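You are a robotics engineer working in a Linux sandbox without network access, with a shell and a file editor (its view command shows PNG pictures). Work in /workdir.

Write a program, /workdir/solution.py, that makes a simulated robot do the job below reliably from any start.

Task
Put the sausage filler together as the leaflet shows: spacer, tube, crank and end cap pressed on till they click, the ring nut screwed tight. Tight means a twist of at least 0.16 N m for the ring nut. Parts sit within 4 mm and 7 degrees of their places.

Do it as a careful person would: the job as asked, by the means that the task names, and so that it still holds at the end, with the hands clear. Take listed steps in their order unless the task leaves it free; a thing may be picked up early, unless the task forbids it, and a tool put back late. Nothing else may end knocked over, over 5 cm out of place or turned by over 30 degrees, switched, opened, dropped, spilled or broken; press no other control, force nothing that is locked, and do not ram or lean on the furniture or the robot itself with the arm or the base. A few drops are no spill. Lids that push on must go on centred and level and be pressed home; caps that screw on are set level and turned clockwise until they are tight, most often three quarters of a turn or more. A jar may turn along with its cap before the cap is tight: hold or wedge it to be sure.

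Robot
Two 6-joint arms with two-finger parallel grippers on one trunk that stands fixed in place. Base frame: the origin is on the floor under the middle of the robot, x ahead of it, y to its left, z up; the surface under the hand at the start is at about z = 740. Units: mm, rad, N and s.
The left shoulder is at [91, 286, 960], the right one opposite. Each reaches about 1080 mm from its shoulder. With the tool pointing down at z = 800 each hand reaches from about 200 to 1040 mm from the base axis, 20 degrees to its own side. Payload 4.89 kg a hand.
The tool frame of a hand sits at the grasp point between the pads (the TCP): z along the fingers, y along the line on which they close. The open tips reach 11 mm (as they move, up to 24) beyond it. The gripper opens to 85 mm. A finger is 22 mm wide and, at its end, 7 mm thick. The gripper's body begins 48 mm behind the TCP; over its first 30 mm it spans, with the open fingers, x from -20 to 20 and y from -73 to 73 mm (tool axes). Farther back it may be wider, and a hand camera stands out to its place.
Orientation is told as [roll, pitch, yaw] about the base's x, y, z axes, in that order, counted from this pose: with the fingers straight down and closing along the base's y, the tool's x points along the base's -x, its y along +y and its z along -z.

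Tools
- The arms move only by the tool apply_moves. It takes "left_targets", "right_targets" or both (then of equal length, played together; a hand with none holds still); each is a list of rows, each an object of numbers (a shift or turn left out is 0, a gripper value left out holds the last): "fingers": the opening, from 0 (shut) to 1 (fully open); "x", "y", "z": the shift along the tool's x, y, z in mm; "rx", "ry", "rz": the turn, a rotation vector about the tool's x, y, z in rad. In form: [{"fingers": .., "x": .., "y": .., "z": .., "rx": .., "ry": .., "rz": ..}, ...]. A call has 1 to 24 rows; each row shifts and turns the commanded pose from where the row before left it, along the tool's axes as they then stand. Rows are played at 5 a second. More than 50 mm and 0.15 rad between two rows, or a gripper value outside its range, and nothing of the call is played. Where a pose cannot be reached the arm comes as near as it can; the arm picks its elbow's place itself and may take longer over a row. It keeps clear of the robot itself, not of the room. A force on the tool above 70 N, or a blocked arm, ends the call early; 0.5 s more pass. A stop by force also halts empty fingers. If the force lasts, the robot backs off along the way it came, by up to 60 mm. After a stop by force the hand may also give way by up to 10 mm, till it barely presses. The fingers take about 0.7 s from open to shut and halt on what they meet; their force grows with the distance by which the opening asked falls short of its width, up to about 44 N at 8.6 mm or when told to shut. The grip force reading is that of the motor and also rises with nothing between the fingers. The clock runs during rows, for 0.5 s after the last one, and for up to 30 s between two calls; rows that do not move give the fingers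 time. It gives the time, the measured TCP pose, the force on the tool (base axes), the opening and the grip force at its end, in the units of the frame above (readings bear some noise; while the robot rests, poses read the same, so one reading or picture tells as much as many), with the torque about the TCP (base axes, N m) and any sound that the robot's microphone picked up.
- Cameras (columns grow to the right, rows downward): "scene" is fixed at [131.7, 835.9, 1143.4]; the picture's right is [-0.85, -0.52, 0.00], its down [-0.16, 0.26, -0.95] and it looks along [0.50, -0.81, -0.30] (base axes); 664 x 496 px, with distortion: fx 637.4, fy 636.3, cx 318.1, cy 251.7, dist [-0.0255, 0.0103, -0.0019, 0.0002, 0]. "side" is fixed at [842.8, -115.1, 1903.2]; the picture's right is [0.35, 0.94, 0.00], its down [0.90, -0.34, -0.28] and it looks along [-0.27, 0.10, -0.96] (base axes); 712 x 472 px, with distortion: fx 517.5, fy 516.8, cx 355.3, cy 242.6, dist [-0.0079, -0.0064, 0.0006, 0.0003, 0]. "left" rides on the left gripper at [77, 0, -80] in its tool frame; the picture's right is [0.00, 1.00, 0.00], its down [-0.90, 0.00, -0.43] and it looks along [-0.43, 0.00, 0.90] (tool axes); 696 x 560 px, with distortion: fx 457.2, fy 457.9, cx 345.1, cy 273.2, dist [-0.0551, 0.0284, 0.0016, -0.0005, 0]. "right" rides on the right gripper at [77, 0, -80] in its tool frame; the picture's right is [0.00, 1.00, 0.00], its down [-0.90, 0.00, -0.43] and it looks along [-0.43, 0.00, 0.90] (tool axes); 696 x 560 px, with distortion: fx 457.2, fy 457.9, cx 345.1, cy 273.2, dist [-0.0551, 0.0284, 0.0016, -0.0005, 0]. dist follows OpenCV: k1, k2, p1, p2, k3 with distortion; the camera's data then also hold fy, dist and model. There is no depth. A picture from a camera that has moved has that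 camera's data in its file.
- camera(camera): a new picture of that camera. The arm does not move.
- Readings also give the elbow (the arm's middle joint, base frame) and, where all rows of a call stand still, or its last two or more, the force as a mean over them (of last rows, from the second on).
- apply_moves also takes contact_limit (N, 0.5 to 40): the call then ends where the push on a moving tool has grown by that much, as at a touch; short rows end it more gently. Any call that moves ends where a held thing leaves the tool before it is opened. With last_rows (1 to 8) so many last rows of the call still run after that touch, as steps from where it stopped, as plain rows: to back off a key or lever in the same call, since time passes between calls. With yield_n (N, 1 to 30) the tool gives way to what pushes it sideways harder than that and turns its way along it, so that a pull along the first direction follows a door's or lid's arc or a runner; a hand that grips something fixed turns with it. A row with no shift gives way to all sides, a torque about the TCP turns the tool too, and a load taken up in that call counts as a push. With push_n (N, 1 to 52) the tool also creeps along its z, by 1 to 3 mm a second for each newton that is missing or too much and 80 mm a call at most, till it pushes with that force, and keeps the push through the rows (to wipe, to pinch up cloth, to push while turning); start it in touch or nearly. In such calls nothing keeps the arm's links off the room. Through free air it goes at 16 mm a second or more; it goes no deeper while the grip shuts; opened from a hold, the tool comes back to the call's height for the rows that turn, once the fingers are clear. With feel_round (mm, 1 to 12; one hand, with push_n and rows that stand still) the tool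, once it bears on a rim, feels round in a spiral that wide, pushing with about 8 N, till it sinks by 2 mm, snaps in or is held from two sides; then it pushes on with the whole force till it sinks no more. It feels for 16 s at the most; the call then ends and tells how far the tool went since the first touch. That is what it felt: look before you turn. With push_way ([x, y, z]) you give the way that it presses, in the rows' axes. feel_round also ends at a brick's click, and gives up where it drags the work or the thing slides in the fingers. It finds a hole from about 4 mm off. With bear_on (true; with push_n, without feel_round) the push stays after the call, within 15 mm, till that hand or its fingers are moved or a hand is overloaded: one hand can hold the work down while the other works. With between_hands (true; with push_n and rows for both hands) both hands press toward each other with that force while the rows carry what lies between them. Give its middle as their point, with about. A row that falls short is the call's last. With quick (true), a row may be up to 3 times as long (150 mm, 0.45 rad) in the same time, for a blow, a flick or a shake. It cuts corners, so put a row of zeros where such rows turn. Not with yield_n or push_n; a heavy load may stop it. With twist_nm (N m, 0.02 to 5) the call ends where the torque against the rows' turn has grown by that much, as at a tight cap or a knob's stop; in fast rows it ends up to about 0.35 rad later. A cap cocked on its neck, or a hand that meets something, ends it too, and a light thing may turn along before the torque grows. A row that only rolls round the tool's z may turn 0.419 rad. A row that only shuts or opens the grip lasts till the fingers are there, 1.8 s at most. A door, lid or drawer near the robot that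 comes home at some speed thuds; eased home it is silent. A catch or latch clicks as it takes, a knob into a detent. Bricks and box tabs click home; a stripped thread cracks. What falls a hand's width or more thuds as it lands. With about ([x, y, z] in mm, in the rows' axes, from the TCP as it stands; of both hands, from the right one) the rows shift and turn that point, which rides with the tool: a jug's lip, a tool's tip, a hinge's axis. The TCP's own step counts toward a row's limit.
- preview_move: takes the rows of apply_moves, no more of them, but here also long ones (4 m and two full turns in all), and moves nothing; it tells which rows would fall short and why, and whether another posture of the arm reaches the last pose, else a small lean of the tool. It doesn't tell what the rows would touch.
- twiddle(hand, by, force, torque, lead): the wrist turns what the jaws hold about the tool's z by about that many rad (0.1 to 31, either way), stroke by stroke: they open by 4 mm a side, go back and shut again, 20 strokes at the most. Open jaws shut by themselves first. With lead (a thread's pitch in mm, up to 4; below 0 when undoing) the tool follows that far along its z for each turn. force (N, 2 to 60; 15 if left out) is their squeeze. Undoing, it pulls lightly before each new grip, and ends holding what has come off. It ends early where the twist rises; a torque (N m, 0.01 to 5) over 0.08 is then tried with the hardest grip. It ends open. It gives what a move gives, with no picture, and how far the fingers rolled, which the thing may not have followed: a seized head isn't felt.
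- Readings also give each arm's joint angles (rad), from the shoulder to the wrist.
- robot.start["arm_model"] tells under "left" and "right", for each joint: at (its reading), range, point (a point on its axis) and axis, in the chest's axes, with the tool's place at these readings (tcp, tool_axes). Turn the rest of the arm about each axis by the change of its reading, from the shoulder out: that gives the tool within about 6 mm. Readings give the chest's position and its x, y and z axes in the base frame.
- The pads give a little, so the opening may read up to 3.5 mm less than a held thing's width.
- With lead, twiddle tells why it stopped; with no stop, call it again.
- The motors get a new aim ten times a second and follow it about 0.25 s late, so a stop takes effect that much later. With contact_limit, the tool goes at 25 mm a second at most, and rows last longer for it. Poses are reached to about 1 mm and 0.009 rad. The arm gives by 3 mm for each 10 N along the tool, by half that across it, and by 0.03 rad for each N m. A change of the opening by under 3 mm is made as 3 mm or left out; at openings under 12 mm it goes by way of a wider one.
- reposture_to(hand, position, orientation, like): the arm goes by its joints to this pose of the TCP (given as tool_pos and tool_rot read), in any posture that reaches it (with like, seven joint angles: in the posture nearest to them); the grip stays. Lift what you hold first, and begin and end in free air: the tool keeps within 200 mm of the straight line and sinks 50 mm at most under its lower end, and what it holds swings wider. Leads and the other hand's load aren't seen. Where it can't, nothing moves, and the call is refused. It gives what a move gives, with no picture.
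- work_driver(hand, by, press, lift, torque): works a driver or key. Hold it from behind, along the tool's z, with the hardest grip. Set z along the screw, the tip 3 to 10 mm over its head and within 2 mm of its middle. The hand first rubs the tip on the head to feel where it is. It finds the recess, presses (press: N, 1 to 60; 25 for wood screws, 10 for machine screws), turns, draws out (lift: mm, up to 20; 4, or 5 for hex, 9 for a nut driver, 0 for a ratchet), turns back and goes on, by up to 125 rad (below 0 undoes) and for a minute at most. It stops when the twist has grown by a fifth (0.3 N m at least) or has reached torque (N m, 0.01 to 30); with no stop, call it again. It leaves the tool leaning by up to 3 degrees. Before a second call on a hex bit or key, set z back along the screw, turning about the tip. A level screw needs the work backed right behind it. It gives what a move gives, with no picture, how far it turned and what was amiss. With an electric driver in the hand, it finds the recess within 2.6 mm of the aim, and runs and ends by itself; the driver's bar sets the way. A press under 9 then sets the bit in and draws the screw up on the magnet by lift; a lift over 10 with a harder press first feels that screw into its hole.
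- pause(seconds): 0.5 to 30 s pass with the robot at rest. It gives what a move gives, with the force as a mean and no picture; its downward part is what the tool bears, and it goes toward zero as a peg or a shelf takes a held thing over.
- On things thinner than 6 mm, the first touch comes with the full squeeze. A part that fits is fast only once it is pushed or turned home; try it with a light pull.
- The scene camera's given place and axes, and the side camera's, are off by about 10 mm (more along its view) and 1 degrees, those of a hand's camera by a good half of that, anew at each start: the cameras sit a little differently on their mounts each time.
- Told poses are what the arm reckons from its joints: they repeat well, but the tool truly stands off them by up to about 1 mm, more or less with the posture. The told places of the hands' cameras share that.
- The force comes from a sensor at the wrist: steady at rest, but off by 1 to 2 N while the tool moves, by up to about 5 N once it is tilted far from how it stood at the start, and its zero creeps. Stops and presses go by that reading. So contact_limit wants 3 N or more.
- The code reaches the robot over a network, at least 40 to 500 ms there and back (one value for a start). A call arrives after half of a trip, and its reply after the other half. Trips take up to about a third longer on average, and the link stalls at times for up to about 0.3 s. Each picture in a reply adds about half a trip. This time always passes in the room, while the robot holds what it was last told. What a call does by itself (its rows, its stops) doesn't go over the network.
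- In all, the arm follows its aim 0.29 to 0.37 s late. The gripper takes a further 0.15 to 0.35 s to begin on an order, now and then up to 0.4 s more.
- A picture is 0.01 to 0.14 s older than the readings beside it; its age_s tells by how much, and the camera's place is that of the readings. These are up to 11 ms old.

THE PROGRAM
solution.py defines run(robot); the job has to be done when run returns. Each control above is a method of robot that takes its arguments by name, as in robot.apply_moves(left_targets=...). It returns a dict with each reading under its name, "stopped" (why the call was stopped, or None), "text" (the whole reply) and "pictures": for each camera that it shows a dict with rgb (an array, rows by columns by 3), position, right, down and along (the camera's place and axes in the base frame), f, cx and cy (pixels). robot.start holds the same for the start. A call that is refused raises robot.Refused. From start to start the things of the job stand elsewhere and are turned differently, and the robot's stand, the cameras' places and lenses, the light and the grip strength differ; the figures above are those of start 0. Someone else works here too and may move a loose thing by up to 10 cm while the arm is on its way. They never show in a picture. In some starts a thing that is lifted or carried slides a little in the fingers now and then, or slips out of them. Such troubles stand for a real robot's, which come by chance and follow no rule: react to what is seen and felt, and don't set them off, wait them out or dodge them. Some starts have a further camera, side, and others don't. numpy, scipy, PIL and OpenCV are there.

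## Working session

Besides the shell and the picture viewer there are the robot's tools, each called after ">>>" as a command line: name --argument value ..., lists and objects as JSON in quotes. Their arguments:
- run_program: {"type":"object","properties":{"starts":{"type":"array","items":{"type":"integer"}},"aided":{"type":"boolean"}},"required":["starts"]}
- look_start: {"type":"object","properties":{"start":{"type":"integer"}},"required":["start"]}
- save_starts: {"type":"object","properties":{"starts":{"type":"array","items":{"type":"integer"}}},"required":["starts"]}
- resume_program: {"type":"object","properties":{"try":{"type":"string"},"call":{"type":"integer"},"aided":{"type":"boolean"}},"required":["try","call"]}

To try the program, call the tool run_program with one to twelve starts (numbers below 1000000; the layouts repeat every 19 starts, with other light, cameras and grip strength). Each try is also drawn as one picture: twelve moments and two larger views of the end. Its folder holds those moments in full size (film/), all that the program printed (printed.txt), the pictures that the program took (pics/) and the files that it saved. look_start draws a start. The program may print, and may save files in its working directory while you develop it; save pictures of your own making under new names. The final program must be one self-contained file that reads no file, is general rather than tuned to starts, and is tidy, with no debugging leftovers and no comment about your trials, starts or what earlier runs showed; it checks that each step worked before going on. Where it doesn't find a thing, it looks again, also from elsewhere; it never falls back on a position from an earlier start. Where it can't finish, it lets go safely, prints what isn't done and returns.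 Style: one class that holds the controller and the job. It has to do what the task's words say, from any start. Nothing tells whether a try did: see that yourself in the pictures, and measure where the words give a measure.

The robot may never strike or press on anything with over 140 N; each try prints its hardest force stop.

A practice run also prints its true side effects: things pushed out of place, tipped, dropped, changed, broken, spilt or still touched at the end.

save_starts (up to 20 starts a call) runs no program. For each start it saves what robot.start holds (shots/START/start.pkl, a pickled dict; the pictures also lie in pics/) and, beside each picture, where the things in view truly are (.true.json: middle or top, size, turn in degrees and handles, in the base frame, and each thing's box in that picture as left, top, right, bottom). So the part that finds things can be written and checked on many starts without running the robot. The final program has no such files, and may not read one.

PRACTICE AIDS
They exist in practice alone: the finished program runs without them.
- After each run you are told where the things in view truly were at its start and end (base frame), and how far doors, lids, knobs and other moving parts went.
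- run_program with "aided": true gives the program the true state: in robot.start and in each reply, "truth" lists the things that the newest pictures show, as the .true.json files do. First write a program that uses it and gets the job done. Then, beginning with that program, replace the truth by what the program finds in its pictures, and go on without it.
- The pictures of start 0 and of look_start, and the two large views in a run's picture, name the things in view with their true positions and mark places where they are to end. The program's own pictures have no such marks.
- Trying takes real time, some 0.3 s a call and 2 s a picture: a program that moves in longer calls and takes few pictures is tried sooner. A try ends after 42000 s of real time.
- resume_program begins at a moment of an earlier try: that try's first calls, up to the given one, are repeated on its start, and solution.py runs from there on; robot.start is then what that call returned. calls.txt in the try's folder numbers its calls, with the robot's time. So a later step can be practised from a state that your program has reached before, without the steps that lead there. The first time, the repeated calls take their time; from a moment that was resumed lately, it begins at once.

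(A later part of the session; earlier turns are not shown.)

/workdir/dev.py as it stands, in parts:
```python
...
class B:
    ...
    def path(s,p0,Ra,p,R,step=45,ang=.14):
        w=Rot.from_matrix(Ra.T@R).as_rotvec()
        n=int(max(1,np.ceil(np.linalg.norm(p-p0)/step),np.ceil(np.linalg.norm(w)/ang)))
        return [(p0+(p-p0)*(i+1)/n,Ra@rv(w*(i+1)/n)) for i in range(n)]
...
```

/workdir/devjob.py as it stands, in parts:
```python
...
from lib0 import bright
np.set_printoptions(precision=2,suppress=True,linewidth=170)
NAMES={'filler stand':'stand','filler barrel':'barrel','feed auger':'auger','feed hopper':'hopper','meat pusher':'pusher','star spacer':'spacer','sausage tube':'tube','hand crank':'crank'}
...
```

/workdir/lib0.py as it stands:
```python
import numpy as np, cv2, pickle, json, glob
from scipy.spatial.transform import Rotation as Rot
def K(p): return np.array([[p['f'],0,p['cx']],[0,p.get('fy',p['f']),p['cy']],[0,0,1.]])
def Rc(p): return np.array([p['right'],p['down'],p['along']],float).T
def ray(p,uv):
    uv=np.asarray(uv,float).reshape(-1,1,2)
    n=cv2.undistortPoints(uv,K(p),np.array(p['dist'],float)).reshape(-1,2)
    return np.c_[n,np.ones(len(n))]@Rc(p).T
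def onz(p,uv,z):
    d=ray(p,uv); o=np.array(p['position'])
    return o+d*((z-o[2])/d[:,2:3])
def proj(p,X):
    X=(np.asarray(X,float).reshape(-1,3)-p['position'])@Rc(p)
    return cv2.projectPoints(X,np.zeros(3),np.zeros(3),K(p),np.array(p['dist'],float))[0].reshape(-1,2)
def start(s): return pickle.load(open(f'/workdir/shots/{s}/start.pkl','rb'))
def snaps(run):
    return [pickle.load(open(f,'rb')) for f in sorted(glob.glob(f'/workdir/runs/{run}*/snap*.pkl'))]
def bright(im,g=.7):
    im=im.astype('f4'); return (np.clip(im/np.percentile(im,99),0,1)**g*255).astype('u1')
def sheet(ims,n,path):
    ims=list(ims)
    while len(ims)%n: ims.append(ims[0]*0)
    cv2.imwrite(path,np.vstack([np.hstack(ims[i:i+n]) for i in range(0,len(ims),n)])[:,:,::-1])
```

>>> run_program --starts '[19,20,21,22,23,24,25,26,27,28]' --aided true

```text
start 19: the program ran to its end; ended at 82 s after 50 calls; force stops 0; side effects: none; picture: runs/035_start19/film.png
truly, at the start (base frame, mm): filler stand middle [590.0, 46.0, 790.0], turned 91.0 degrees; filler barrel middle [745.0, -235.0, 807.0], turned -86.0 degrees; lock pin middle [549.0, 225.0, 763.0], turned -89.0 degrees; feed auger middle [745.0, 280.0, 767.0], turned 1.0 degrees; thrust collar middle [644.0, -367.0, 749.0], turned -90.0 degrees; feed hopper middle [653.0, -490.0, 764.0], turned -87.0 degrees; meat pusher middle [554.0, -220.0, 789.0], turned -106.0 degrees; star spacer middle [680.0, 475.0, 748.0], turned -104.0 degrees; sausage tube middle [638.0, 261.0, 761.0], turned -138.0 degrees; ring nut middle [553.0, 385.0, 759.0], turned 109.0 degrees; hand crank middle [640.0, -211.0, 756.0], turned 166.0 degrees; end cap middle [527.0, -381.0, 753.0], turned 144.0 degrees; green tray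 middle [641.0, 287.0, 754.0], turned -89.0 degrees; orange tray middle [658.0, -295.0, 755.0], turned -87.0 degrees; napkin middle [874.0, 576.0, 765.0], its own corners [[912.0, 621.0, 741.0], [751.0, 593.0, 748.0], [905.0, 506.0, 776.0], [996.0, 531.0, 742.0]], 21% lying open
truly, at the end (base frame, mm): filler stand middle [590.0, 46.0, 790.0], turned 91.0 degrees; filler barrel middle [745.0, -235.0, 807.0], turned -86.0 degrees; lock pin middle [549.0, 225.0, 763.0], turned -89.0 degrees; feed auger middle [745.0, 280.0, 767.0], turned 1.0 degrees; thrust collar middle [644.0, -367.0, 749.0], turned -90.0 degrees; feed hopper middle [653.0, -490.0, 764.0], turned -87.0 degrees; meat pusher middle [554.0, -220.0, 789.0], turned -106.0 degrees; star spacer middle [680.0, 475.0, 748.0], turned -104.0 degrees; sausage tube middle [638.0, 261.0, 761.0], turned -138.0 degrees; ring nut middle [553.0, 385.0, 759.0], turned 109.0 degrees; hand crank middle [640.0, -211.0, 756.0], turned 166.0 degrees; end cap middle [527.0, -381.0, 753.0], turned 144.0 degrees; green tray middle [641.0, 287.0, 754.0], turned -89.0 degrees; orange tray middle [658.0, -295.0, 755.0], turned -87.0 degrees
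  fit001 stand share 0.74 d [-5.56  9.09 -6.28] [ 0.66 -0.31 -0.49] mid [585.94  44.37 783.72] swell -0.000 0.2s
  fit002 stand share 0.77 d [-6.56  4.82 -6.49] [ 0.6   0.24 -0.6 ] mid [590.23  43.44 783.51] swell -0.000 0.2s
  fit003 stand share 0.74 d [-6.43  2.9  -5.38] [ 0.26  0.91 -0.75] mid [592.14  43.61 784.62] swell -0.000 0.2s
  fit004 stand share 0.87 d [-5.54 10.22 -4.78] [ 0.56 -0.27 -0.62] mid [584.81  44.37 785.22] swell -0.000 0.2s
  fit005 stand share 0.69 d [-2.83  8.49 -7.35] [ 0.06 -0.44 -0.43] mid [586.49  47.11 782.65] swell -0.000 0.2s
  fit006 stand share 0.79 d [ 0.65  6.48 -5.4 ] [-0.01 -0.56 -0.69] mid [588.44  50.63 784.6 ] swell -0.000 0.2s
right [ 2.51  2.24 -3.14] [-0.67 -0.08 -0.34] [589.44  46.55 739.02] 90.66792239898943
  truth stand [590.0, 46.0, 790.0] yaw 91.0 tilt 0 [740.0, 840.0]
  fit007 stand share 0.69 d [ 0.14  6.29 -7.07] [0.92 0.51 0.5 ] mid [583.18  46.62 781.96] swell -0.000 0.2s
  fit008 stand share 0.76 d [-3.39  1.97 -8.13] [-0.13  0.8   0.24] mid [587.54  43.15 780.89] swell -0.000 0.2s
  fit009 stand share 0.76 d [-5.31 -0.47 -7.05] [-0.52  0.93  0.47] mid [590.    41.26 781.98] swell -0.000 0.1s
  fit010 stand share 0.86 d [ 0.25  7.31 -4.85] [0.72 0.24 0.6 ] mid [582.16  46.72 784.18] swell -0.000 0.2s
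  fit011 stand share 0.68 d [ 2.71  1.75 -8.83] [ 0.93 -0.37  0.37] mid [587.69  49.25 780.19] swell -0.000 0.2s
  fit012 stand share 0.79 d [ 5.76 -1.18 -6.81] [ 0.17 -1.05  0.49] mid [590.58  52.33 782.21] swell -0.000 0.2s
left [-1.37  3.75 -4.43] [-0.95  0.28  0.45] [589.21  46.61 739.06] 90.8511173560468
  truth stand [590.0, 46.0, 790.0] yaw 91.0 tilt 0 [740.0, 840.0]

start 20: the program ran to its end; ended at 87 s after 50 calls; force stops 0; side effects: none; picture: runs/035_start20/film.png
truly, at the start (base frame, mm): filler stand middle [645.0, 113.0, 790.0], turned 114.0 degrees; filler barrel middle [724.0, -177.0, 807.0], turned -87.0 degrees; lock pin middle [568.0, 395.0, 763.0], turned -93.0 degrees; feed auger middle [768.0, 437.0, 767.0], turned -3.0 degrees; thrust collar middle [552.0, -260.0, 749.0], turned 179.0 degrees; feed hopper middle [739.0, -336.0, 768.0], turned 178.0 degrees; meat pusher middle [494.0, -220.0, 789.0], turned -117.0 degrees; star spacer middle [678.0, 467.0, 752.0], turned -83.0 degrees; sausage tube middle [666.0, 385.0, 782.0], turned -93.0 degrees; ring nut middle [548.0, 498.0, 759.0], turned 18.0 degrees; hand crank middle [605.0, -169.0, 756.0], turned 19.0 degrees; end cap middle [666.0, -212.0, 753.0], turned 15.0 degrees; orange tray middle [636.0, -236.0, 755.0], turned -88.0 degrees; green tray middle [664.0, 451.0, 754.0], turned -93.0 degrees
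truly, at the end (base frame, mm): filler stand middle [645.0, 113.0, 790.0], turned 114.0 degrees; filler barrel middle [724.0, -177.0, 807.0], turned -87.0 degrees; lock pin middle [568.0, 395.0, 763.0], turned -93.0 degrees; feed auger middle [768.0, 437.0, 767.0], turned -3.0 degrees; thrust collar middle [552.0, -260.0, 749.0], turned 179.0 degrees; feed hopper middle [739.0, -336.0, 768.0], turned 178.0 degrees; meat pusher middle [494.0, -220.0, 789.0], turned -117.0 degrees; star spacer middle [678.0, 467.0, 752.0], turned -83.0 degrees; sausage tube middle [666.0, 385.0, 782.0], turned -93.0 degrees; ring nut middle [548.0, 498.0, 759.0], turned 18.0 degrees; hand crank middle [605.0, -169.0, 756.0], turned 19.0 degrees; end cap middle [666.0, -212.0, 753.0], turned 15.0 degrees; green tray middle [664.0, 451.0, 754.0], turned -93.0 degrees; orange tray middle [636.0, -236.0, 755.0], turned -88.0 degrees
  fit001 stand share 0.72 d [-12.48  -1.1   -9.19] [-0.04  0.22 -0.13] mid [654.02 107.74 780.81] swell -0.000 0.2s
  fit002 stand share 0.55 d [-7.48  0.29 -0.02] [ 0.11  0.31 -0.16] mid [650.71 111.74 789.98] swell 0.000 0.2s
  fit003 stand share 0.81 d [ 0.63 -1.15 -9.91] [-0.09  0.27 -0.12] mid [648.74 119.73 780.09] swell -0.000 0.2s
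  fit004 stand share 0.92 d [-10.23   2.29 -12.65] [-0.03  0.37 -0.05] mid [650.01 108.41 777.35] swell -0.000 0.2s
  fit005 stand share 0.63 d [-11.33   8.42  -4.64] [ 0.55  0.31 -0.11] mid [644.86 104.91 785.36] swell -0.000 0.2s
  fit006 stand share 0.80 d [ -7.85  12.39 -10.9 ] [ 0.33  0.16 -0.11] mid [639.81 106.48 779.1 ] swell -0.000 0.5s
right [ 2.96 -3.35 -7.28] [-0.    0.34 -0.08] [645.62 112.39 737.72] 114.1153712061454
  truth stand [645.0, 113.0, 790.0] yaw 114.0 tilt 0 [740.0, 840.0]
  fit007 stand share 0.75 d [ 0.61 -0.41  5.19] [ 0.01 -0.12  0.46] mid [645.77 113.21 792.9 ] swell 0.000 0.2s
  fit008 stand share 0.73 d [ 2.02 -1.31  3.56] [-0.2  -0.12 -0.09] mid [646.01 114.87 791.28] swell 0.000 0.5s
  fit009 stand share 0.77 d [2.61 0.2  4.79] [0.32 0.09 0.4 ] mid [644.39 114.79 792.51] swell 0.000 0.5s
  fit010 stand share 0.74 d [-0.75 -1.32  4.31] [0.13 0.28 0.34] mid [647.14 112.35 792.03] swell 0.000 0.4s
  fit011 stand share 0.82 d [1.87 0.93 6.34] [ 0.05 -0.01  0.44] mid [644.03 113.82 794.06] swell 0.000 0.2s
  fit012 stand share 0.78 d [-0.09  1.07  6.28] [-0.1  -0.12  0.46] mid [644.7  111.98 794.  ] swell 0.000 0.2s
left [ 0.31 -2.72  2.46] [-0.04 -0.03  0.07] [644.71 113.11 739.57] 114.37096770441633
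  truth stand [645.0, 113.0, 790.0] yaw 114.0 tilt 0 [740.0, 840.0]

start 21: the program ran to its end; ended at 92 s after 50 calls; force stops 0; side effects: none; picture: runs/035_start21/film.png
truly, at the start (base frame, mm): filler stand middle [793.0, 40.0, 790.0], turned 9.0 degrees; filler barrel middle [852.0, -189.0, 807.0], turned -90.0 degrees; lock pin middle [654.0, 286.0, 763.0], turned -87.0 degrees; feed auger middle [849.0, 347.0, 767.0], turned 3.0 degrees; thrust collar middle [693.0, -424.0, 745.0], turned 66.0 degrees; feed hopper middle [817.0, -334.0, 768.0], turned 174.0 degrees; meat pusher middle [789.0, -194.0, 789.0], turned -85.0 degrees; star spacer middle [728.0, 393.0, 752.0], turned -157.0 degrees; sausage tube middle [614.0, 339.0, 761.0], turned 175.0 degrees; ring nut middle [716.0, 516.0, 755.0], turned 127.0 degrees; hand crank middle [709.0, -194.0, 756.0], turned 89.0 degrees; end cap middle [729.0, -325.0, 753.0], turned 19.0 degrees; orange tray middle [761.0, -242.0, 755.0], turned -92.0 degrees; green tray middle [744.0, 351.0, 754.0], turned -87.0 degrees
truly, at the end (base frame, mm): filler stand middle [793.0, 40.0, 790.0], turned 9.0 degrees; filler barrel middle [852.0, -189.0, 807.0], turned -90.0 degrees; lock pin middle [654.0, 286.0, 763.0], turned -87.0 degrees; feed auger middle [849.0, 347.0, 767.0], turned 3.0 degrees; thrust collar middle [693.0, -424.0, 745.0], turned 66.0 degrees; feed hopper middle [817.0, -334.0, 768.0], turned 174.0 degrees; meat pusher middle [789.0, -194.0, 789.0], turned -85.0 degrees; star spacer middle [728.0, 393.0, 752.0], turned -157.0 degrees; sausage tube middle [614.0, 339.0, 761.0], turned 175.0 degrees; ring nut middle [716.0, 516.0, 755.0], turned 127.0 degrees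; hand crank middle [709.0, -194.0, 756.0], turned 89.0 degrees; end cap middle [729.0, -325.0, 753.0], turned 19.0 degrees; green tray middle [744.0, 351.0, 754.0], turned -87.0 degrees; orange tray middle [761.0, -242.0, 755.0], turned -92.0 degrees
  fit001 stand share 0.73 d [-0.54  1.62 -7.06] [-0.72  0.42  0.13] mid [796.94  37.2  782.94] swell -0.000 0.2s
  fit002 stand share 0.64 d [-0.2   4.58 -3.29] [-0.22 -0.48  0.06] mid [796.82  40.18 786.71] swell -0.000 0.6s
  fit003 stand share 0.78 d [-0.89  8.04 -8.13] [ 0.03 -0.6   0.25] mid [795.6   43.49 781.87] swell -0.000 0.2s
  fit004 stand share 0.56 d [-4.27  0.6  -5.51] [-0.07  0.42  0.82] mid [793.42  35.62 784.49] swell -0.000 0.5s
  fit005 stand share 0.83 d [-6.71  2.74 -8.42] [-0.19  0.87  0.23] mid [790.68  37.34 781.58] swell -0.000 0.5s
  fit006 stand share 0.67 d [-1.35  3.11 -3.27] [-0.23  0.96  0.19] mid [795.92  38.54 786.73] swell -0.000 0.4s
right [ 0.78 -1.16 -5.44] [-0.18  0.37  0.25] [793.48  39.93 738.34] 9.26576756159443
  truth stand [793.0, 40.0, 790.0] yaw 9.0 tilt 0 [740.0, 840.0]
  fit007 stand share 0.78 d [-2.41  0.46 -0.55] [0.14 0.19 0.17] mid [791.1   40.03 787.79] swell 0.000 0.2s
  fit008 stand share 0.71 d [-1.82 -1.17  0.69] [-0.19  0.22 -0.06] mid [791.94  38.52 789.03] swell 0.000 0.2s
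  fit009 stand share 0.72 d [ 0.13 -0.85  1.31] [-0.77  0.3   0.34] mid [793.82  39.15 789.65] swell 0.000 0.2s
  fit010 stand share 0.70 d [-2.8   2.26  0.09] [0.29 0.01 0.11] mid [790.42  41.74 788.43] swell 0.000 0.2s
  fit011 stand share 0.80 d [-1.39  3.37  1.19] [ 0.28 -0.12  0.03] mid [791.63  43.07 789.53] swell 0.000 0.2s
  fit012 stand share 0.76 d [ 3.55  1.84 -5.06] [0.27 0.15 0.03] mid [796.75  42.35 783.27] swell -0.000 0.2s
left [ 2.04  0.86 -0.97] [-0.31 -0.22  0.07] [792.3   41.   740.28] 9.200374211941345
  truth stand [793.0, 40.0, 790.0] yaw 9.0 tilt 0 [740.0, 840.0]

start 22: the program ran to its end; ended at 87 s after 50 calls; force stops 0; side effects: none; picture: runs/035_start22/film.png
truly, at the start (base frame, mm): filler stand middle [745.0, 71.0, 790.0], turned -36.0 degrees; filler barrel middle [897.0, -199.0, 807.0], turned -89.0 degrees; lock pin middle [721.0, 305.0, 763.0], turned -89.0 degrees; feed auger middle [918.0, 358.0, 767.0], turned 1.0 degrees; thrust collar middle [790.0, -431.0, 745.0], turned 32.0 degrees; feed hopper middle [888.0, -347.0, 768.0], turned -5.0 degrees; meat pusher middle [717.0, -407.0, 785.0], turned 98.0 degrees; star spacer middle [792.0, 519.0, 751.0], turned 136.0 degrees; sausage tube middle [926.0, 468.0, 761.0], turned -23.0 degrees; ring nut middle [686.0, 410.0, 759.0], turned 146.0 degrees; hand crank middle [800.0, -207.0, 756.0], turned -93.0 degrees; end cap middle [741.0, -286.0, 753.0], turned 144.0 degrees; green tray middle [813.0, 366.0, 754.0], turned -89.0 degrees; orange tray middle [807.0, -255.0, 755.0], turned -90.0 degrees
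truly, at the end (base frame, mm): filler stand middle [745.0, 71.0, 790.0], turned -36.0 degrees; filler barrel middle [897.0, -199.0, 807.0], turned -89.0 degrees; lock pin middle [721.0, 305.0, 763.0], turned -89.0 degrees; feed auger middle [918.0, 358.0, 767.0], turned 1.0 degrees; thrust collar middle [790.0, -431.0, 745.0], turned 32.0 degrees; feed hopper middle [888.0, -347.0, 768.0], turned -5.0 degrees; meat pusher middle [717.0, -407.0, 785.0], turned 98.0 degrees; star spacer middle [792.0, 519.0, 751.0], turned 136.0 degrees; sausage tube middle [926.0, 468.0, 761.0], turned -23.0 degrees; ring nut middle [686.0, 410.0, 759.0], turned 146.0 degrees; hand crank middle [800.0, -207.0, 756.0], turned -93.0 degrees; end cap middle [741.0, -286.0, 753.0], turned 144.0 degrees; green tray middle [813.0, 366.0, 754.0], turned -89.0 degrees; orange tray middle [807.0, -255.0, 755.0], turned -90.0 degrees
  fit001 stand share 0.71 d [-1.93 -2.76 10.58] [ 0.21 -1.01 -1.02] mid [742.12  63.51 800.58] swell 0.000 0.2s
  fit002 stand share 0.62 d [3.91 3.55 7.76] [ 0.59 -0.64 -1.23] mid [750.54  65.17 797.76] swell 0.000 0.6s
  fit003 stand share 0.62 d [ 2.13  8.84 11.18] [ 0.6   0.5  -0.51] mid [752.22  70.51 801.18] swell 0.000 0.2s
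  fit004 stand share 0.45 d [-7.23  1.14  5.47] [ 1.33 -0.19 -0.93] mid [740.12  69.78 795.47] swell 0.000 0.4s
  fit005 stand share 0.46 d [-13.24   5.64  -0.34] [ 0.12  2.2  -0.77] mid [737.9   76.95 789.66] swell 0.000 0.2s
  fit006 stand share 0.67 d [ 1.35 -1.45  7.48] [ 0.32 -0.65 -0.82] mid [745.54  62.64 797.48] swell 0.000 0.2s
right [0.19 3.18 4.12] [ 0.56  1.74 -1.75] [745.61  73.07 744.08] -34.53718673541642
  truth stand [745.0, 71.0, 790.0] yaw -36.0 tilt 0 [740.0, 840.0]
  fit007 stand share 0.80 d [ 4.75 -3.44 -6.98] [-0.44 -0.18 -1.61] mid [747.55  67.49 787.09] swell -0.000 0.2s
  fit008 stand share 0.76 d [ 5.24  0.99 -7.17] [ 0.03 -0.16 -1.36] mid [750.47  70.86 786.91] swell -0.000 0.2s
  fit009 stand share 0.79 d [ 3.56  2.6  -7.29] [-0.14 -0.43 -1.57] mid [749.99  73.14 786.79] swell -0.000 0.2s
  fit010 stand share 0.87 d [ 3.72 -4.09 -8.59] [-0.03 -0.17 -1.58] mid [746.34  67.54 785.48] swell -0.000 0.1s
  fit011 stand share 0.74 d [ 1.34 -5.22 -7.27] [-0.43 -0.07 -1.64] mid [743.73  67.95 786.8 ] swell -0.000 0.2s
  fit012 stand share 0.81 d [-1.68 -3.44 -8.82] [-0.04  0.04 -1.49] mid [742.25  71.13 785.26] swell -0.000 0.2s
left [ 3.58  0.17 -3.42] [-0.03  0.09  0.22] [746.29  71.51 739.53] -36.23892115981543
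  truth stand [745.0, 71.0, 790.0] yaw -36.0 tilt 0 [740.0, 840.0]

start 23: the program ran to its end; ended at 79 s after 50 calls; force stops 0; side effects: none; picture: runs/035_start23/film.png
truly, at the start (base frame, mm): filler stand middle [661.0, -1.0, 790.0], turned 6.0 degrees; filler barrel middle [741.0, -242.0, 807.0], turned -91.0 degrees; lock pin middle [569.0, 281.0, 763.0], turned -90.0 degrees; feed auger middle [767.0, 330.0, 767.0], turned 0.0 degrees; thrust collar middle [517.0, -453.0, 745.0], turned -147.0 degrees; feed hopper middle [720.0, -402.0, 768.0], turned 16.0 degrees; meat pusher middle [600.0, -409.0, 789.0], turned 115.0 degrees; star spacer middle [682.0, 448.0, 752.0], turned -84.0 degrees; sausage tube middle [676.0, 341.0, 761.0], turned -144.0 degrees; ring nut middle [582.0, 388.0, 759.0], turned -95.0 degrees; hand crank middle [625.0, -269.0, 774.0], turned -92.0 degrees; end cap middle [574.0, -303.0, 753.0], turned -38.0 degrees; orange tray middle [649.0, -294.0, 755.0], turned -92.0 degrees; green tray middle [662.0, 340.0, 754.0], turned -90.0 degrees
truly, at the end (base frame, mm): filler stand middle [661.0, -1.0, 790.0], turned 6.0 degrees; filler barrel middle [741.0, -242.0, 807.0], turned -91.0 degrees; lock pin middle [569.0, 281.0, 763.0], turned -90.0 degrees; feed auger middle [767.0, 330.0, 767.0], turned 0.0 degrees; thrust collar middle [517.0, -453.0, 745.0], turned -147.0 degrees; feed hopper middle [720.0, -402.0, 768.0], turned 16.0 degrees; meat pusher middle [600.0, -409.0, 789.0], turned 115.0 degrees; star spacer middle [682.0, 448.0, 752.0], turned -84.0 degrees; sausage tube middle [676.0, 341.0, 761.0], turned -144.0 degrees; ring nut middle [582.0, 388.0, 759.0], turned -95.0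 degrees; hand crank middle [625.0, -269.0, 774.0], turned -92.0 degrees; end cap middle [574.0, -303.0, 753.0], turned -38.0 degrees; green tray middle [662.0, 340.0, 754.0], turned -90.0 degrees; orange tray middle [649.0, -294.0, 755.0], turned -92.0 degrees
  fit001 stand share 0.78 d [-5.95 10.3  -5.92] [-0.31  0.36  0.36] mid [658.5    4.07 784.08] swell -0.000 0.2s
  fit002 stand share 0.76 d [-9.52  6.29 -5.22] [-0.52 -0.05  0.33] mid [655.38  -0.29 784.78] swell -0.000 0.2s
  fit003 stand share 0.73 d [-9.83  1.58 -4.02] [-0.7  -0.39  0.51] mid [655.56  -5.01 785.98] swell -0.000 0.2s
  fit004 stand share 0.87 d [-8.29 10.32 -3.93] [-0.36  0.19  0.52] mid [656.18   3.84 786.07] swell -0.000 0.2s
  fit005 stand share 0.71 d [-1.06  7.99 -5.65] [0.06 0.35 0.41] mid [663.61   2.28 784.35] swell 0.000 0.2s
  fit006 stand share 0.82 d [ 0.83  6.66 -4.68] [0.44 0.28 0.47] mid [665.63   1.16 785.32] swell -0.000 0.2s
right [-6.2   2.99 -3.16] [-0.31  0.29  0.11] [660.17  -1.09 739.88] 6.45925476252786
  truth stand [661.0, -1.0, 790.0] yaw 6.0 tilt 0 [740.0, 840.0]
  fit007 stand share 0.77 d [-3.37  0.06 -3.8 ] [-0.28  0.32 -0.44] mid [656.8   -1.37 786.07] swell -0.000 0.5s
  fit008 stand share 0.71 d [-2.41 -4.43 -3.05] [-0.58 -0.03 -0.67] mid [658.25  -5.72 786.83] swell 0.000 0.2s
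  fit009 stand share 0.71 d [ 0.27 -6.32 -0.95] [-0.79 -0.26 -0.34] mid [661.12  -7.3  788.93] swell 0.000 0.2s
  fit010 stand share 0.85 d [-3.84  0.46 -0.22] [-0.5   0.32 -0.28] mid [656.29  -1.02 789.65] swell 0.000 0.2s
  fit011 stand share 0.70 d [-0.7   2.95 -3.55] [ 0.2   0.37 -0.46] mid [659.12   1.8  786.33] swell -0.000 0.6s
  fit012 stand share 0.78 d [ 2.87  3.53 -1.75] [ 0.48  0.39 -0.39] mid [662.6    2.78 788.13] swell -0.000 0.4s
left [-2.81  3.26  0.63] [-0.42  0.5  -0.18] [661.03  -2.02 739.37] 6.41026774837549
  truth stand [661.0, -1.0, 790.0] yaw 6.0 tilt 0 [740.0, 840.0]

start 24: the program ran to its end; ended at 88 s after 50 calls; force stops 0; side effects: none; picture: runs/035_start24/film.png
truly, at the start (base frame, mm): filler stand middle [603.0, -58.0, 790.0], turned -177.0 degrees; filler barrel middle [774.0, -320.0, 807.0], turned -85.0 degrees; lock pin middle [604.0, 152.0, 763.0], turned -84.0 degrees; feed auger middle [795.0, 221.0, 767.0], turned 6.0 degrees; thrust collar middle [611.0, -344.0, 749.0], turned 163.0 degrees; feed hopper middle [579.0, -431.0, 768.0], turned 95.0 degrees; meat pusher middle [612.0, -581.0, 785.0], turned -100.0 degrees; star spacer middle [705.0, 324.0, 752.0], turned 69.0 degrees; sausage tube middle [704.0, 204.0, 761.0], turned -62.0 degrees; ring nut middle [610.0, 315.0, 759.0], turned -149.0 degrees; hand crank middle [774.0, -582.0, 752.0], turned 178.0 degrees; end cap middle [707.0, -314.0, 753.0], turned 42.0 degrees; orange tray middle [689.0, -382.0, 755.0], turned -86.0 degrees; green tray middle [690.0, 220.0, 754.0], turned -84.0 degrees
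truly, at the end (base frame, mm): filler stand middle [603.0, -58.0, 790.0], turned -177.0 degrees; filler barrel middle [774.0, -320.0, 807.0], turned -85.0 degrees; lock pin middle [604.0, 152.0, 763.0], turned -84.0 degrees; feed auger middle [795.0, 221.0, 767.0], turned 6.0 degrees; thrust collar middle [611.0, -344.0, 749.0], turned 163.0 degrees; feed hopper middle [579.0, -431.0, 768.0], turned 95.0 degrees; meat pusher middle [612.0, -581.0, 785.0], turned -100.0 degrees; star spacer middle [705.0, 324.0, 752.0], turned 69.0 degrees; sausage tube middle [704.0, 204.0, 761.0], turned -62.0 degrees; ring nut middle [610.0, 315.0, 759.0], turned -149.0 degrees; hand crank middle [774.0, -582.0, 752.0], turned 178.0 degrees; end cap middle [707.0, -314.0, 753.0], turned 42.0 degrees; orange tray middle [689.0, -382.0, 755.0], turned -86.0 degrees; green tray middle [690.0, 220.0, 754.0], turned -84.0 degrees
  fit001 stand share 0.64 d [-7.24  1.68 -9.44] [-0.27 -0.33 -0.02] mid [606.06 -54.52 780.56] swell -0.000 0.2s
  fit002 stand share 0.59 d [ -4.21  -4.1  -10.02] [ 0.47 -0.5  -0.58] mid [602.73 -48.91 779.98] swell -0.000 0.2s
  fit003 stand share 0.68 d [  0.43   2.1  -11.83] [ 0.68 -0.41 -0.51] mid [598.43 -55.33 778.17] swell -0.000 0.2s
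  fit004 stand share 0.72 d [ -4.14   1.59 -12.46] [-0.43  0.12 -0.56] mid [602.96 -54.59 777.54] swell -0.000 0.2s
  fit005 stand share 0.58 d [-8.39  5.03 -5.89] [-0.28  0.2  -0.41] mid [607.39 -57.8  784.11] swell -0.000 0.2s
  fit006 stand share 0.80 d [ -7.2    9.36 -12.21] [-0.02  0.44 -0.56] mid [606.43 -62.18 777.79] swell -0.000 0.5s
right [ -1.94  -0.68 -10.53] [-0.35 -0.42  0.12] [602.64 -57.87 739.5 ] -177.76764784437697
  truth stand [603.0, -58.0, 790.0] yaw -177.0 tilt 0 [740.0, 840.0]
  fit007 stand share 0.77 d [ 0.26  0.22 -0.53] [0.58 0.18 0.28] mid [602.38 -58.07 788.97] swell -0.000 0.2s
  fit008 stand share 0.73 d [ 0.07  0.82 -0.25] [0.14 0.52 0.18] mid [602.59 -58.67 789.25] swell 0.000 0.3s
  fit009 stand share 0.79 d [-1.08  0.91 -0.54] [-0.19  0.24  0.49] mid [603.75 -58.71 788.96] swell -0.000 0.5s
  fit010 stand share 0.87 d [ 0.54 -0.06 -0.08] [0.55 0.27 0.66] mid [602.09 -57.8  789.42] swell -0.000 0.5s
  fit011 stand share 0.74 d [-0.29 -0.35 -0.77] [ 0.6  -0.37  0.32] mid [602.91 -57.48 788.73] swell -0.000 0.2s
  fit012 stand share 0.81 d [-1.23 -1.25 -0.84] [ 0.18 -0.6   0.5 ] mid [603.82 -56.55 788.66] swell -0.000 0.2s
left [-1.58  2.42 -0.35] [0.25 0.38 0.31] [603.38 -57.79 739.9 ] -177.46404830926812
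  truth stand [603.0, -58.0, 790.0] yaw -177.0 tilt 0 [740.0, 840.0]

start 25: the program ran to its end; ended at 76 s after 44 calls; force stops 0; side effects: none; picture: runs/035_start25/film.png
truly, at the start (base frame, mm): filler stand middle [828.0, -46.0, 790.0], turned -101.0 degrees; filler barrel middle [934.0, -257.0, 807.0], turned -85.0 degrees; lock pin middle [764.0, 195.0, 763.0], turned -90.0 degrees; feed auger middle [961.0, 246.0, 767.0], turned 0.0 degrees; thrust collar middle [699.0, -261.0, 749.0], turned 119.0 degrees; feed hopper middle [907.0, -418.0, 768.0], turned -53.0 degrees; meat pusher middle [810.0, -537.0, 785.0], turned 46.0 degrees; star spacer middle [894.0, 329.0, 752.0], turned -132.0 degrees; sausage tube middle [817.0, 427.0, 757.0], turned 108.0 degrees; ring nut middle [883.0, 229.0, 759.0], turned 115.0 degrees; hand crank middle [805.0, -267.0, 756.0], turned -51.0 degrees; end cap middle [713.0, -340.0, 753.0], turned -18.0 degrees; orange tray middle [848.0, -319.0, 755.0], turned -87.0 degrees
truly, at the end (base frame, mm): filler stand middle [828.0, -46.0, 790.0], turned -101.0 degrees; filler barrel middle [934.0, -257.0, 807.0], turned -85.0 degrees; lock pin middle [764.0, 195.0, 763.0], turned -90.0 degrees; feed auger middle [961.0, 246.0, 767.0], turned 0.0 degrees; thrust collar middle [699.0, -261.0, 749.0], turned 119.0 degrees; feed hopper middle [907.0, -418.0, 768.0], turned -53.0 degrees; meat pusher middle [810.0, -537.0, 785.0], turned 46.0 degrees; star spacer middle [894.0, 329.0, 752.0], turned -132.0 degrees; sausage tube middle [817.0, 427.0, 757.0], turned 108.0 degrees; ring nut middle [883.0, 229.0, 759.0], turned 115.0 degrees; hand crank middle [805.0, -267.0, 756.0], turned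 -51.0 degrees; end cap middle [713.0, -340.0, 753.0], turned -18.0 degrees
  fit001 stand share 0.63 d [-4.82  0.49 -4.25] [-0.03  0.01  0.41] mid [823.73 -44.33 785.75] swell -0.000 0.2s
  fit002 stand share 0.71 d [-2.76  2.48 -6.46] [-0.11  0.22  0.28] mid [825.29 -46.73 783.54] swell -0.000 0.2s
  fit003 stand share 0.76 d [ 1.66  5.16 -3.73] [ 0.11 -0.1   0.22] mid [827.08 -51.59 786.27] swell -0.000 0.3s
  fit004 stand share 0.62 d [-7.52  5.6  -5.73] [ 0.24 -0.25  0.46] mid [829.26 -42.66 784.27] swell -0.000 0.2s
  fit005 stand share 0.76 d [-8.27  8.16 -3.92] [-0.05 -0.12  0.25] mid [831.92 -42.42 786.08] swell -0.000 0.2s
  fit006 stand share 0.66 d [-3.56  2.38 -5.58] [0.08 0.12 0.19] mid [825.35 -45.94 784.42] swell -0.000 0.2s
right [-3.68  5.61 -2.36] [-0.05  0.29 -0.44] [828.5  -46.43 739.89] -100.18611204441655
  truth stand [828.0, -46.0, 790.0] yaw -101.0 tilt 0 [740.0, 840.0]
  fit007 stand share 0.70 d [-4.91 -2.61 -2.35] [-0.01  0.14 -0.08] mid [826.81 -41.12 787.54] swell -0.000 0.2s
  fit008 stand share 0.67 d [-3.72  0.85 -2.85] [ 0.11 -0.13  0.35] mid [830.01 -42.9  787.03] swell -0.000 0.2s
  fit009 stand share 0.75 d [-3.81 -3.51 -2.  ] [ 0.08  0.1  -0.02] mid [825.73 -42.04 787.89] swell -0.000 0.2s
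left [-2.95  1.81 -1.77] [ 0.02 -0.01 -0.01] [827.36 -44.34 739.82] -100.07851740832409
  truth stand [828.0, -46.0, 790.0] yaw -101.0 tilt 0 [740.0, 840.0]

start 26: the program ran to its end; ended at 73 s after 44 calls; force stops 0; side effects: none; picture: runs/035_start26/film.png
truly, at the start (base frame, mm): filler stand middle [859.0, 65.0, 790.0], turned 31.0 degrees; filler barrel middle [947.0, -199.0, 807.0], turned -89.0 degrees; lock pin middle [753.0, 314.0, 763.0], turned -94.0 degrees; feed auger middle [953.0, 352.0, 767.0], turned -4.0 degrees; thrust collar middle [728.0, -195.0, 749.0], turned 85.0 degrees; feed hopper middle [913.0, -432.0, 764.0], turned 116.0 degrees; meat pusher middle [904.0, -291.0, 789.0], turned 144.0 degrees; star spacer middle [934.0, 463.0, 752.0], turned 119.0 degrees; sausage tube middle [848.0, 373.0, 761.0], turned -52.0 degrees; ring nut middle [776.0, 469.0, 759.0], turned 65.0 degrees; hand crank middle [733.0, -326.0, 756.0], turned -102.0 degrees; end cap middle [900.0, -169.0, 753.0], turned 96.0 degrees; green tray middle [850.0, 368.0, 754.0], turned -94.0 degrees
truly, at the end (base frame, mm): filler stand middle [859.0, 65.0, 790.0], turned 31.0 degrees; filler barrel middle [947.0, -199.0, 807.0], turned -89.0 degrees; lock pin middle [753.0, 314.0, 763.0], turned -94.0 degrees; feed auger middle [953.0, 352.0, 767.0], turned -4.0 degrees; thrust collar middle [728.0, -195.0, 749.0], turned 85.0 degrees; feed hopper middle [913.0, -432.0, 764.0], turned 116.0 degrees; meat pusher middle [904.0, -291.0, 789.0], turned 144.0 degrees; star spacer middle [934.0, 463.0, 752.0], turned 119.0 degrees; sausage tube middle [848.0, 373.0, 761.0], turned -52.0 degrees; ring nut middle [776.0, 469.0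, 759.0], turned 65.0 degrees; hand crank middle [733.0, -326.0, 756.0], turned -102.0 degrees; end cap middle [900.0, -169.0, 753.0], turned 96.0 degrees; green tray middle [850.0, 368.0, 754.0], turned -94.0 degrees
  fit001 stand share 0.76 d [-14.63  10.77   2.47] [ 0.31  0.23 -0.03] mid [846.92  64.47 792.47] swell 0.000 0.2s
  fit002 stand share 0.72 d [-10.3    1.56  -2.59] [ 0.01 -0.26 -0.34] mid [855.37  58.81 787.41] swell 0.000 0.4s
  fit003 stand share 0.73 d [-12.22   5.88  -3.89] [ 0.17  0.04 -0.34] mid [851.5   61.52 786.11] swell 0.000 0.2s
right [2.22 7.03 3.99] [-0.18  0.12 -0.1 ] [857.04  67.21 740.12] 30.89460103411027
  truth stand [859.0, 65.0, 790.0] yaw 31.0 tilt 0 [740.0, 840.0]
  fit004 stand share 0.72 d [ 2.55 -0.31  4.23] [ 0.24 -0.34 -0.14] mid [859.4   68.21 794.35] swell 0.000 0.6s
  fit005 stand share 0.78 d [-0.48  0.66  2.88] [ 0.17 -0.03 -0.02] mid [856.3   67.49 793.01] swell 0.000 0.6s
  fit006 stand share 0.73 d [-2.47 -0.99  3.89] [-0.66  0.55 -0.26] mid [855.44  65.05 794.02] swell 0.000 0.2s
  fit007 stand share 0.72 d [ 3.72 -3.05  4.31] [-0.24 -0.2  -0.07] mid [861.81  66.46 794.44] swell 0.000 0.2s
  fit008 stand share 0.75 d [ 1.81 -6.79  3.89] [-0.27 -0.17 -0.18] mid [862.09  62.28 794.01] swell 0.000 0.2s
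  fit009 stand share 0.82 d [1.03 0.5  3.32] [ 0.32 -0.3  -0.2 ] mid [857.67  68.13 793.45] swell 0.000 0.2s
left [-2.12 -2.92  2.55] [-0.08 -0.33 -0.05] [858.92  64.48 740.3 ] 30.625010210257926
  truth stand [859.0, 65.0, 790.0] yaw 31.0 tilt 0 [740.0, 840.0]

start 27: the program ran to its end; ended at 89 s after 50 calls; force stops 0; side effects: none; picture: runs/035_start27/film.png
truly, at the start (base frame, mm): filler stand middle [673.0, -73.0, 790.0], turned -164.0 degrees; filler barrel middle [797.0, -324.0, 807.0], turned -87.0 degrees; lock pin middle [605.0, 164.0, 763.0], turned -93.0 degrees; feed auger middle [805.0, 206.0, 767.0], turned -3.0 degrees; thrust collar middle [572.0, -363.0, 749.0], turned -102.0 degrees; feed hopper middle [796.0, -463.0, 768.0], turned -162.0 degrees; meat pusher middle [686.0, -462.0, 789.0], turned 125.0 degrees; star spacer middle [687.0, 289.0, 752.0], turned -37.0 degrees; sausage tube middle [703.0, 155.0, 782.0], turned -93.0 degrees; ring nut middle [575.0, 291.0, 759.0], turned -175.0 degrees; hand crank middle [683.0, -359.0, 774.0], turned -89.0 degrees; end cap middle [647.0, -562.0, 749.0], turned 48.0 degrees; orange tray middle [708.0, -382.0, 755.0], turned -89.0 degrees; green tray middle [701.0, 220.0, 754.0], turned -93.0 degrees; sausage filler leaflet middle [1002.0, -181.0, 873.0], turned -90.0 degrees
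truly, at the end (base frame, mm): filler stand middle [673.0, -73.0, 790.0], turned -164.0 degrees; filler barrel middle [797.0, -324.0, 807.0], turned -87.0 degrees; lock pin middle [605.0, 164.0, 763.0], turned -93.0 degrees; feed auger middle [805.0, 206.0, 767.0], turned -3.0 degrees; thrust collar middle [572.0, -363.0, 749.0], turned -102.0 degrees; feed hopper middle [796.0, -463.0, 768.0], turned -162.0 degrees; meat pusher middle [686.0, -462.0, 789.0], turned 125.0 degrees; star spacer middle [687.0, 289.0, 752.0], turned -37.0 degrees; sausage tube middle [703.0, 155.0, 782.0], turned -93.0 degrees; ring nut middle [575.0, 291.0, 759.0], turned -175.0 degrees; hand crank middle [683.0, -359.0, 774.0], turned -89.0 degrees; end cap middle [647.0, -562.0, 749.0], turned 48.0 degrees; orange tray middle [708.0, -382.0, 755.0], turned -89.0 degrees; green tray middle [701.0, 220.0, 754.0], turned -93.0 degrees
  fit001 stand share 0.76 d [-2.87 -2.36 -6.75] [-0.29 -0.26  0.44] mid [669.89 -66.23 783.25] swell -0.000 0.2s
  fit002 stand share 0.74 d [ 2.55  2.09 -5.7 ] [ 0.32 -0.33  0.3 ] mid [665.9  -72.01 784.3 ] swell -0.000 0.2s
  fit003 stand share 0.79 d [ 2.37  7.17 -5.29] [ 0.57 -0.35  0.34] mid [667.47 -76.84 784.71] swell -0.000 0.2s
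  fit004 stand share 0.88 d [-0.79 -2.79 -4.32] [-0.3  -0.33  0.28] mid [667.77 -66.39 785.68] swell -0.000 0.5s
  fit005 stand share 0.80 d [-8.76  0.24 -6.68] [-0.36 -0.    0.41] mid [676.26 -67.11 783.32] swell -0.000 0.6s
  fit006 stand share 0.82 d [-10.76   2.95  -5.17] [-0.36  0.19  0.28] mid [678.94 -69.17 784.83] swell -0.000 0.3s
right [-4.93  3.28 -2.73] [-0.45 -0.19  0.07] [672.53 -72.13 739.09] -163.80427125634688
  truth stand [673.0, -73.0, 790.0] yaw -164.0 tilt 0 [740.0, 840.0]
  fit007 stand share 0.76 d [-7.07  1.69 -4.82] [-0.04 -0.55 -0.01] mid [679.8  -71.76 784.27] swell -0.000 0.2s
  fit008 stand share 0.64 d [-3.59 -4.78 -0.03] [ 0.36 -0.35  0.83] mid [674.65 -66.52 789.05] swell -0.000 0.2s
  fit009 stand share 0.77 d [-0.5  -7.39 -5.91] [ 0.74 -0.02  0.04] mid [670.96 -64.87 783.17] swell -0.000 0.2s
  fit010 stand share 0.83 d [-4.85  0.87 -7.  ] [-0.12 -0.56  0.02] mid [677.43 -71.59 782.09] swell -0.000 0.2s
  fit011 stand share 0.61 d [-1.42  3.97 -0.65] [-0.62 -0.39  0.13] mid [675.01 -75.52 788.44] swell -0.000 0.3s
  fit012 stand share 0.81 d [ 3.23  6.03 -5.89] [-0.76 -0.07  0.02] mid [671.12 -78.8  783.19] swell -0.000 0.2s
left [-0.11 -7.19 -5.88] [-0.62 -0.    0.29] [672.2  -71.6  738.65] -163.9050090093486
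  truth stand [673.0, -73.0, 790.0] yaw -164.0 tilt 0 [740.0, 840.0]

start 28: the program ran to its end; ended at 99 s after 50 calls; force stops 0; side effects: none; picture: runs/035_start28/film.png
truly, at the start (base frame, mm): filler stand middle [722.0, 42.0, 790.0], turned 10.0 degrees; filler barrel middle [797.0, -249.0, 807.0], turned -89.0 degrees; lock pin middle [616.0, 238.0, 763.0], turned -90.0 degrees; feed auger middle [814.0, 288.0, 767.0], turned 0.0 degrees; thrust collar middle [718.0, -303.0, 749.0], turned 111.0 degrees; feed hopper middle [802.0, -373.0, 768.0], turned -90.0 degrees; meat pusher middle [691.0, -411.0, 789.0], turned 136.0 degrees; star spacer middle [733.0, 329.0, 752.0], turned 154.0 degrees; sausage tube middle [741.0, 482.0, 756.0], turned 63.0 degrees; ring nut middle [580.0, 349.0, 759.0], turned -170.0 degrees; hand crank middle [652.0, -315.0, 756.0], turned 30.0 degrees; end cap middle [772.0, -472.0, 749.0], turned -14.0 degrees; green tray middle [709.0, 297.0, 754.0], turned -90.0 degrees; orange tray middle [707.0, -305.0, 755.0], turned -90.0 degrees; napkin middle [924.0, 576.0, 765.0], its own corners [[962.0, 621.0, 741.0], [801.0, 593.0, 748.0], [955.0, 506.0, 776.0], [1046.0, 531.0, 742.0]], 21% lying open
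truly, at the end (base frame, mm): filler stand middle [722.0, 42.0, 790.0], turned 10.0 degrees; filler barrel middle [797.0, -249.0, 807.0], turned -89.0 degrees; lock pin middle [616.0, 238.0, 763.0], turned -90.0 degrees; feed auger middle [814.0, 288.0, 767.0], turned 0.0 degrees; thrust collar middle [718.0, -303.0, 749.0], turned 111.0 degrees; feed hopper middle [802.0, -373.0, 768.0], turned -90.0 degrees; meat pusher middle [691.0, -411.0, 789.0], turned 136.0 degrees; star spacer middle [733.0, 329.0, 752.0], turned 154.0 degrees; sausage tube middle [741.0, 482.0, 756.0], turned 63.0 degrees; ring nut middle [580.0, 349.0, 759.0], turned -170.0 degrees; hand crank middle [652.0, -315.0, 756.0], turned 30.0 degrees; end cap middle [772.0, -472.0, 749.0], turned -14.0 degrees; green tray middle [709.0, 297.0, 754.0], turned -90.0 degrees; orange tray middle [707.0, -305.0, 755.0], turned -90.0 degrees
  fit001 stand share 0.83 d [-1.78  1.41  8.24] [-0.52 -0.46 -0.25] mid [724.81  38.85 798.24] swell 0.000 0.2s
  fit002 stand share 0.67 d [1.77 6.59 4.91] [ 0.29 -0.81 -0.42] mid [727.4   44.57 794.91] swell -0.000 0.2s
  fit003 stand share 0.77 d [-0.76  7.81  8.61] [ 0.33 -0.21 -0.19] mid [724.7   45.33 798.61] swell 0.000 0.2s
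  fit004 stand share 0.60 d [-5.08 -0.97  4.71] [-0.4  -0.53  0.1 ] mid [721.97  35.93 794.71] swell 0.000 0.2s
  fit005 stand share 0.74 d [-7.74  1.32  6.98] [-1.77  0.13 -0.62] mid [718.95  37.72 796.98] swell 0.000 0.3s
  fit006 stand share 0.77 d [1.77 3.08 5.45] [-0.15 -0.79 -0.64] mid [728.01  41.12 795.45] swell 0.000 0.2s
right [ 3.18 -3.03  2.31] [ 0.69 -0.06  0.16] [722.43  41.47 740.96] 9.512080707257901
  truth stand [722.0, 42.0, 790.0] yaw 10.0 tilt 0 [740.0, 840.0]
  fit007 stand share 0.81 d [ 3.47 -2.07 -3.08] [ 0.47 -0.24 -0.37] mid [726.11  40.11 787.9 ] swell -0.000 0.2s
  fit008 stand share 0.74 d [ 3.55  1.72 -1.25] [ 0.37  0.28 -0.62] mid [725.56  43.87 789.71] swell -0.000 0.2s
  fit009 stand share 0.75 d [ 2.07  3.7  -2.93] [-0.43  0.24 -0.3 ] mid [723.78  45.57 788.03] swell -0.000 0.2s
  fit010 stand share 0.87 d [ 1.5  -1.67 -3.89] [-0.11 -0.19 -0.57] mid [724.1   40.18 787.08] swell -0.000 0.2s
  fit011 stand share 0.77 d [-1.33 -3.94 -1.88] [ 0.15 -0.48 -0.34] mid [721.68  37.48 789.09] swell -0.000 0.2s
  fit012 stand share 0.83 d [-3.65 -1.51 -3.08] [-0.01  0.11 -0.58] mid [719.    39.49 787.88] swell -0.000 0.2s
left [ 1.61 -1.59 -3.34] [ 0.12  0.16 -0.78] [721.89  42.21 740.48] 9.79603817930364
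  truth stand [722.0, 42.0, 790.0] yaw 10.0 tilt 0 [740.0, 840.0]
```

```bash
cd /workdir && python - <<'E'
s=open('devjob.py').read()
s=s.replace("np.set_printoptions(","""import builtins
_print=builtins.print
QUIET=os.path.basename(os.getcwd())!='workdir'
def print(*a,**k):
    if QUIET:
        with open('log.txt','a') as f: _print(*a,file=f)
    else: _print(*a,**k)
np.set_printoptions(""",1)
open('devjob.py','w').write(s)
E
cat fits.py; ./py fits.py 035_start22 1-6
```

```text
import sys,glob,cv2,numpy as np
run=glob.glob('/workdir/runs/%s*'%sys.argv[1])[0]
fs=sorted(glob.glob(run+'/fit*.jpg'))
if len(sys.argv)>2:
    sel=[]
    for a in sys.argv[2:]:
        if '-' in a: p,q=a.split('-'); sel+=list(range(int(p),int(q)+1))
        else: sel.append(int(a))
    fs=[f for f in fs if int(f[-7:-4]) in sel]
ims=[cv2.imread(f) for f in fs]; n=min(len(ims),4 if len(ims)<=12 else 5)
while len(ims)%n: ims.append(ims[0]*0)
cv2.imwrite('/workdir/tmp/a.png',np.vstack([np.hstack(ims[i:i+n]) for i in range(0,len(ims),n)]))
```

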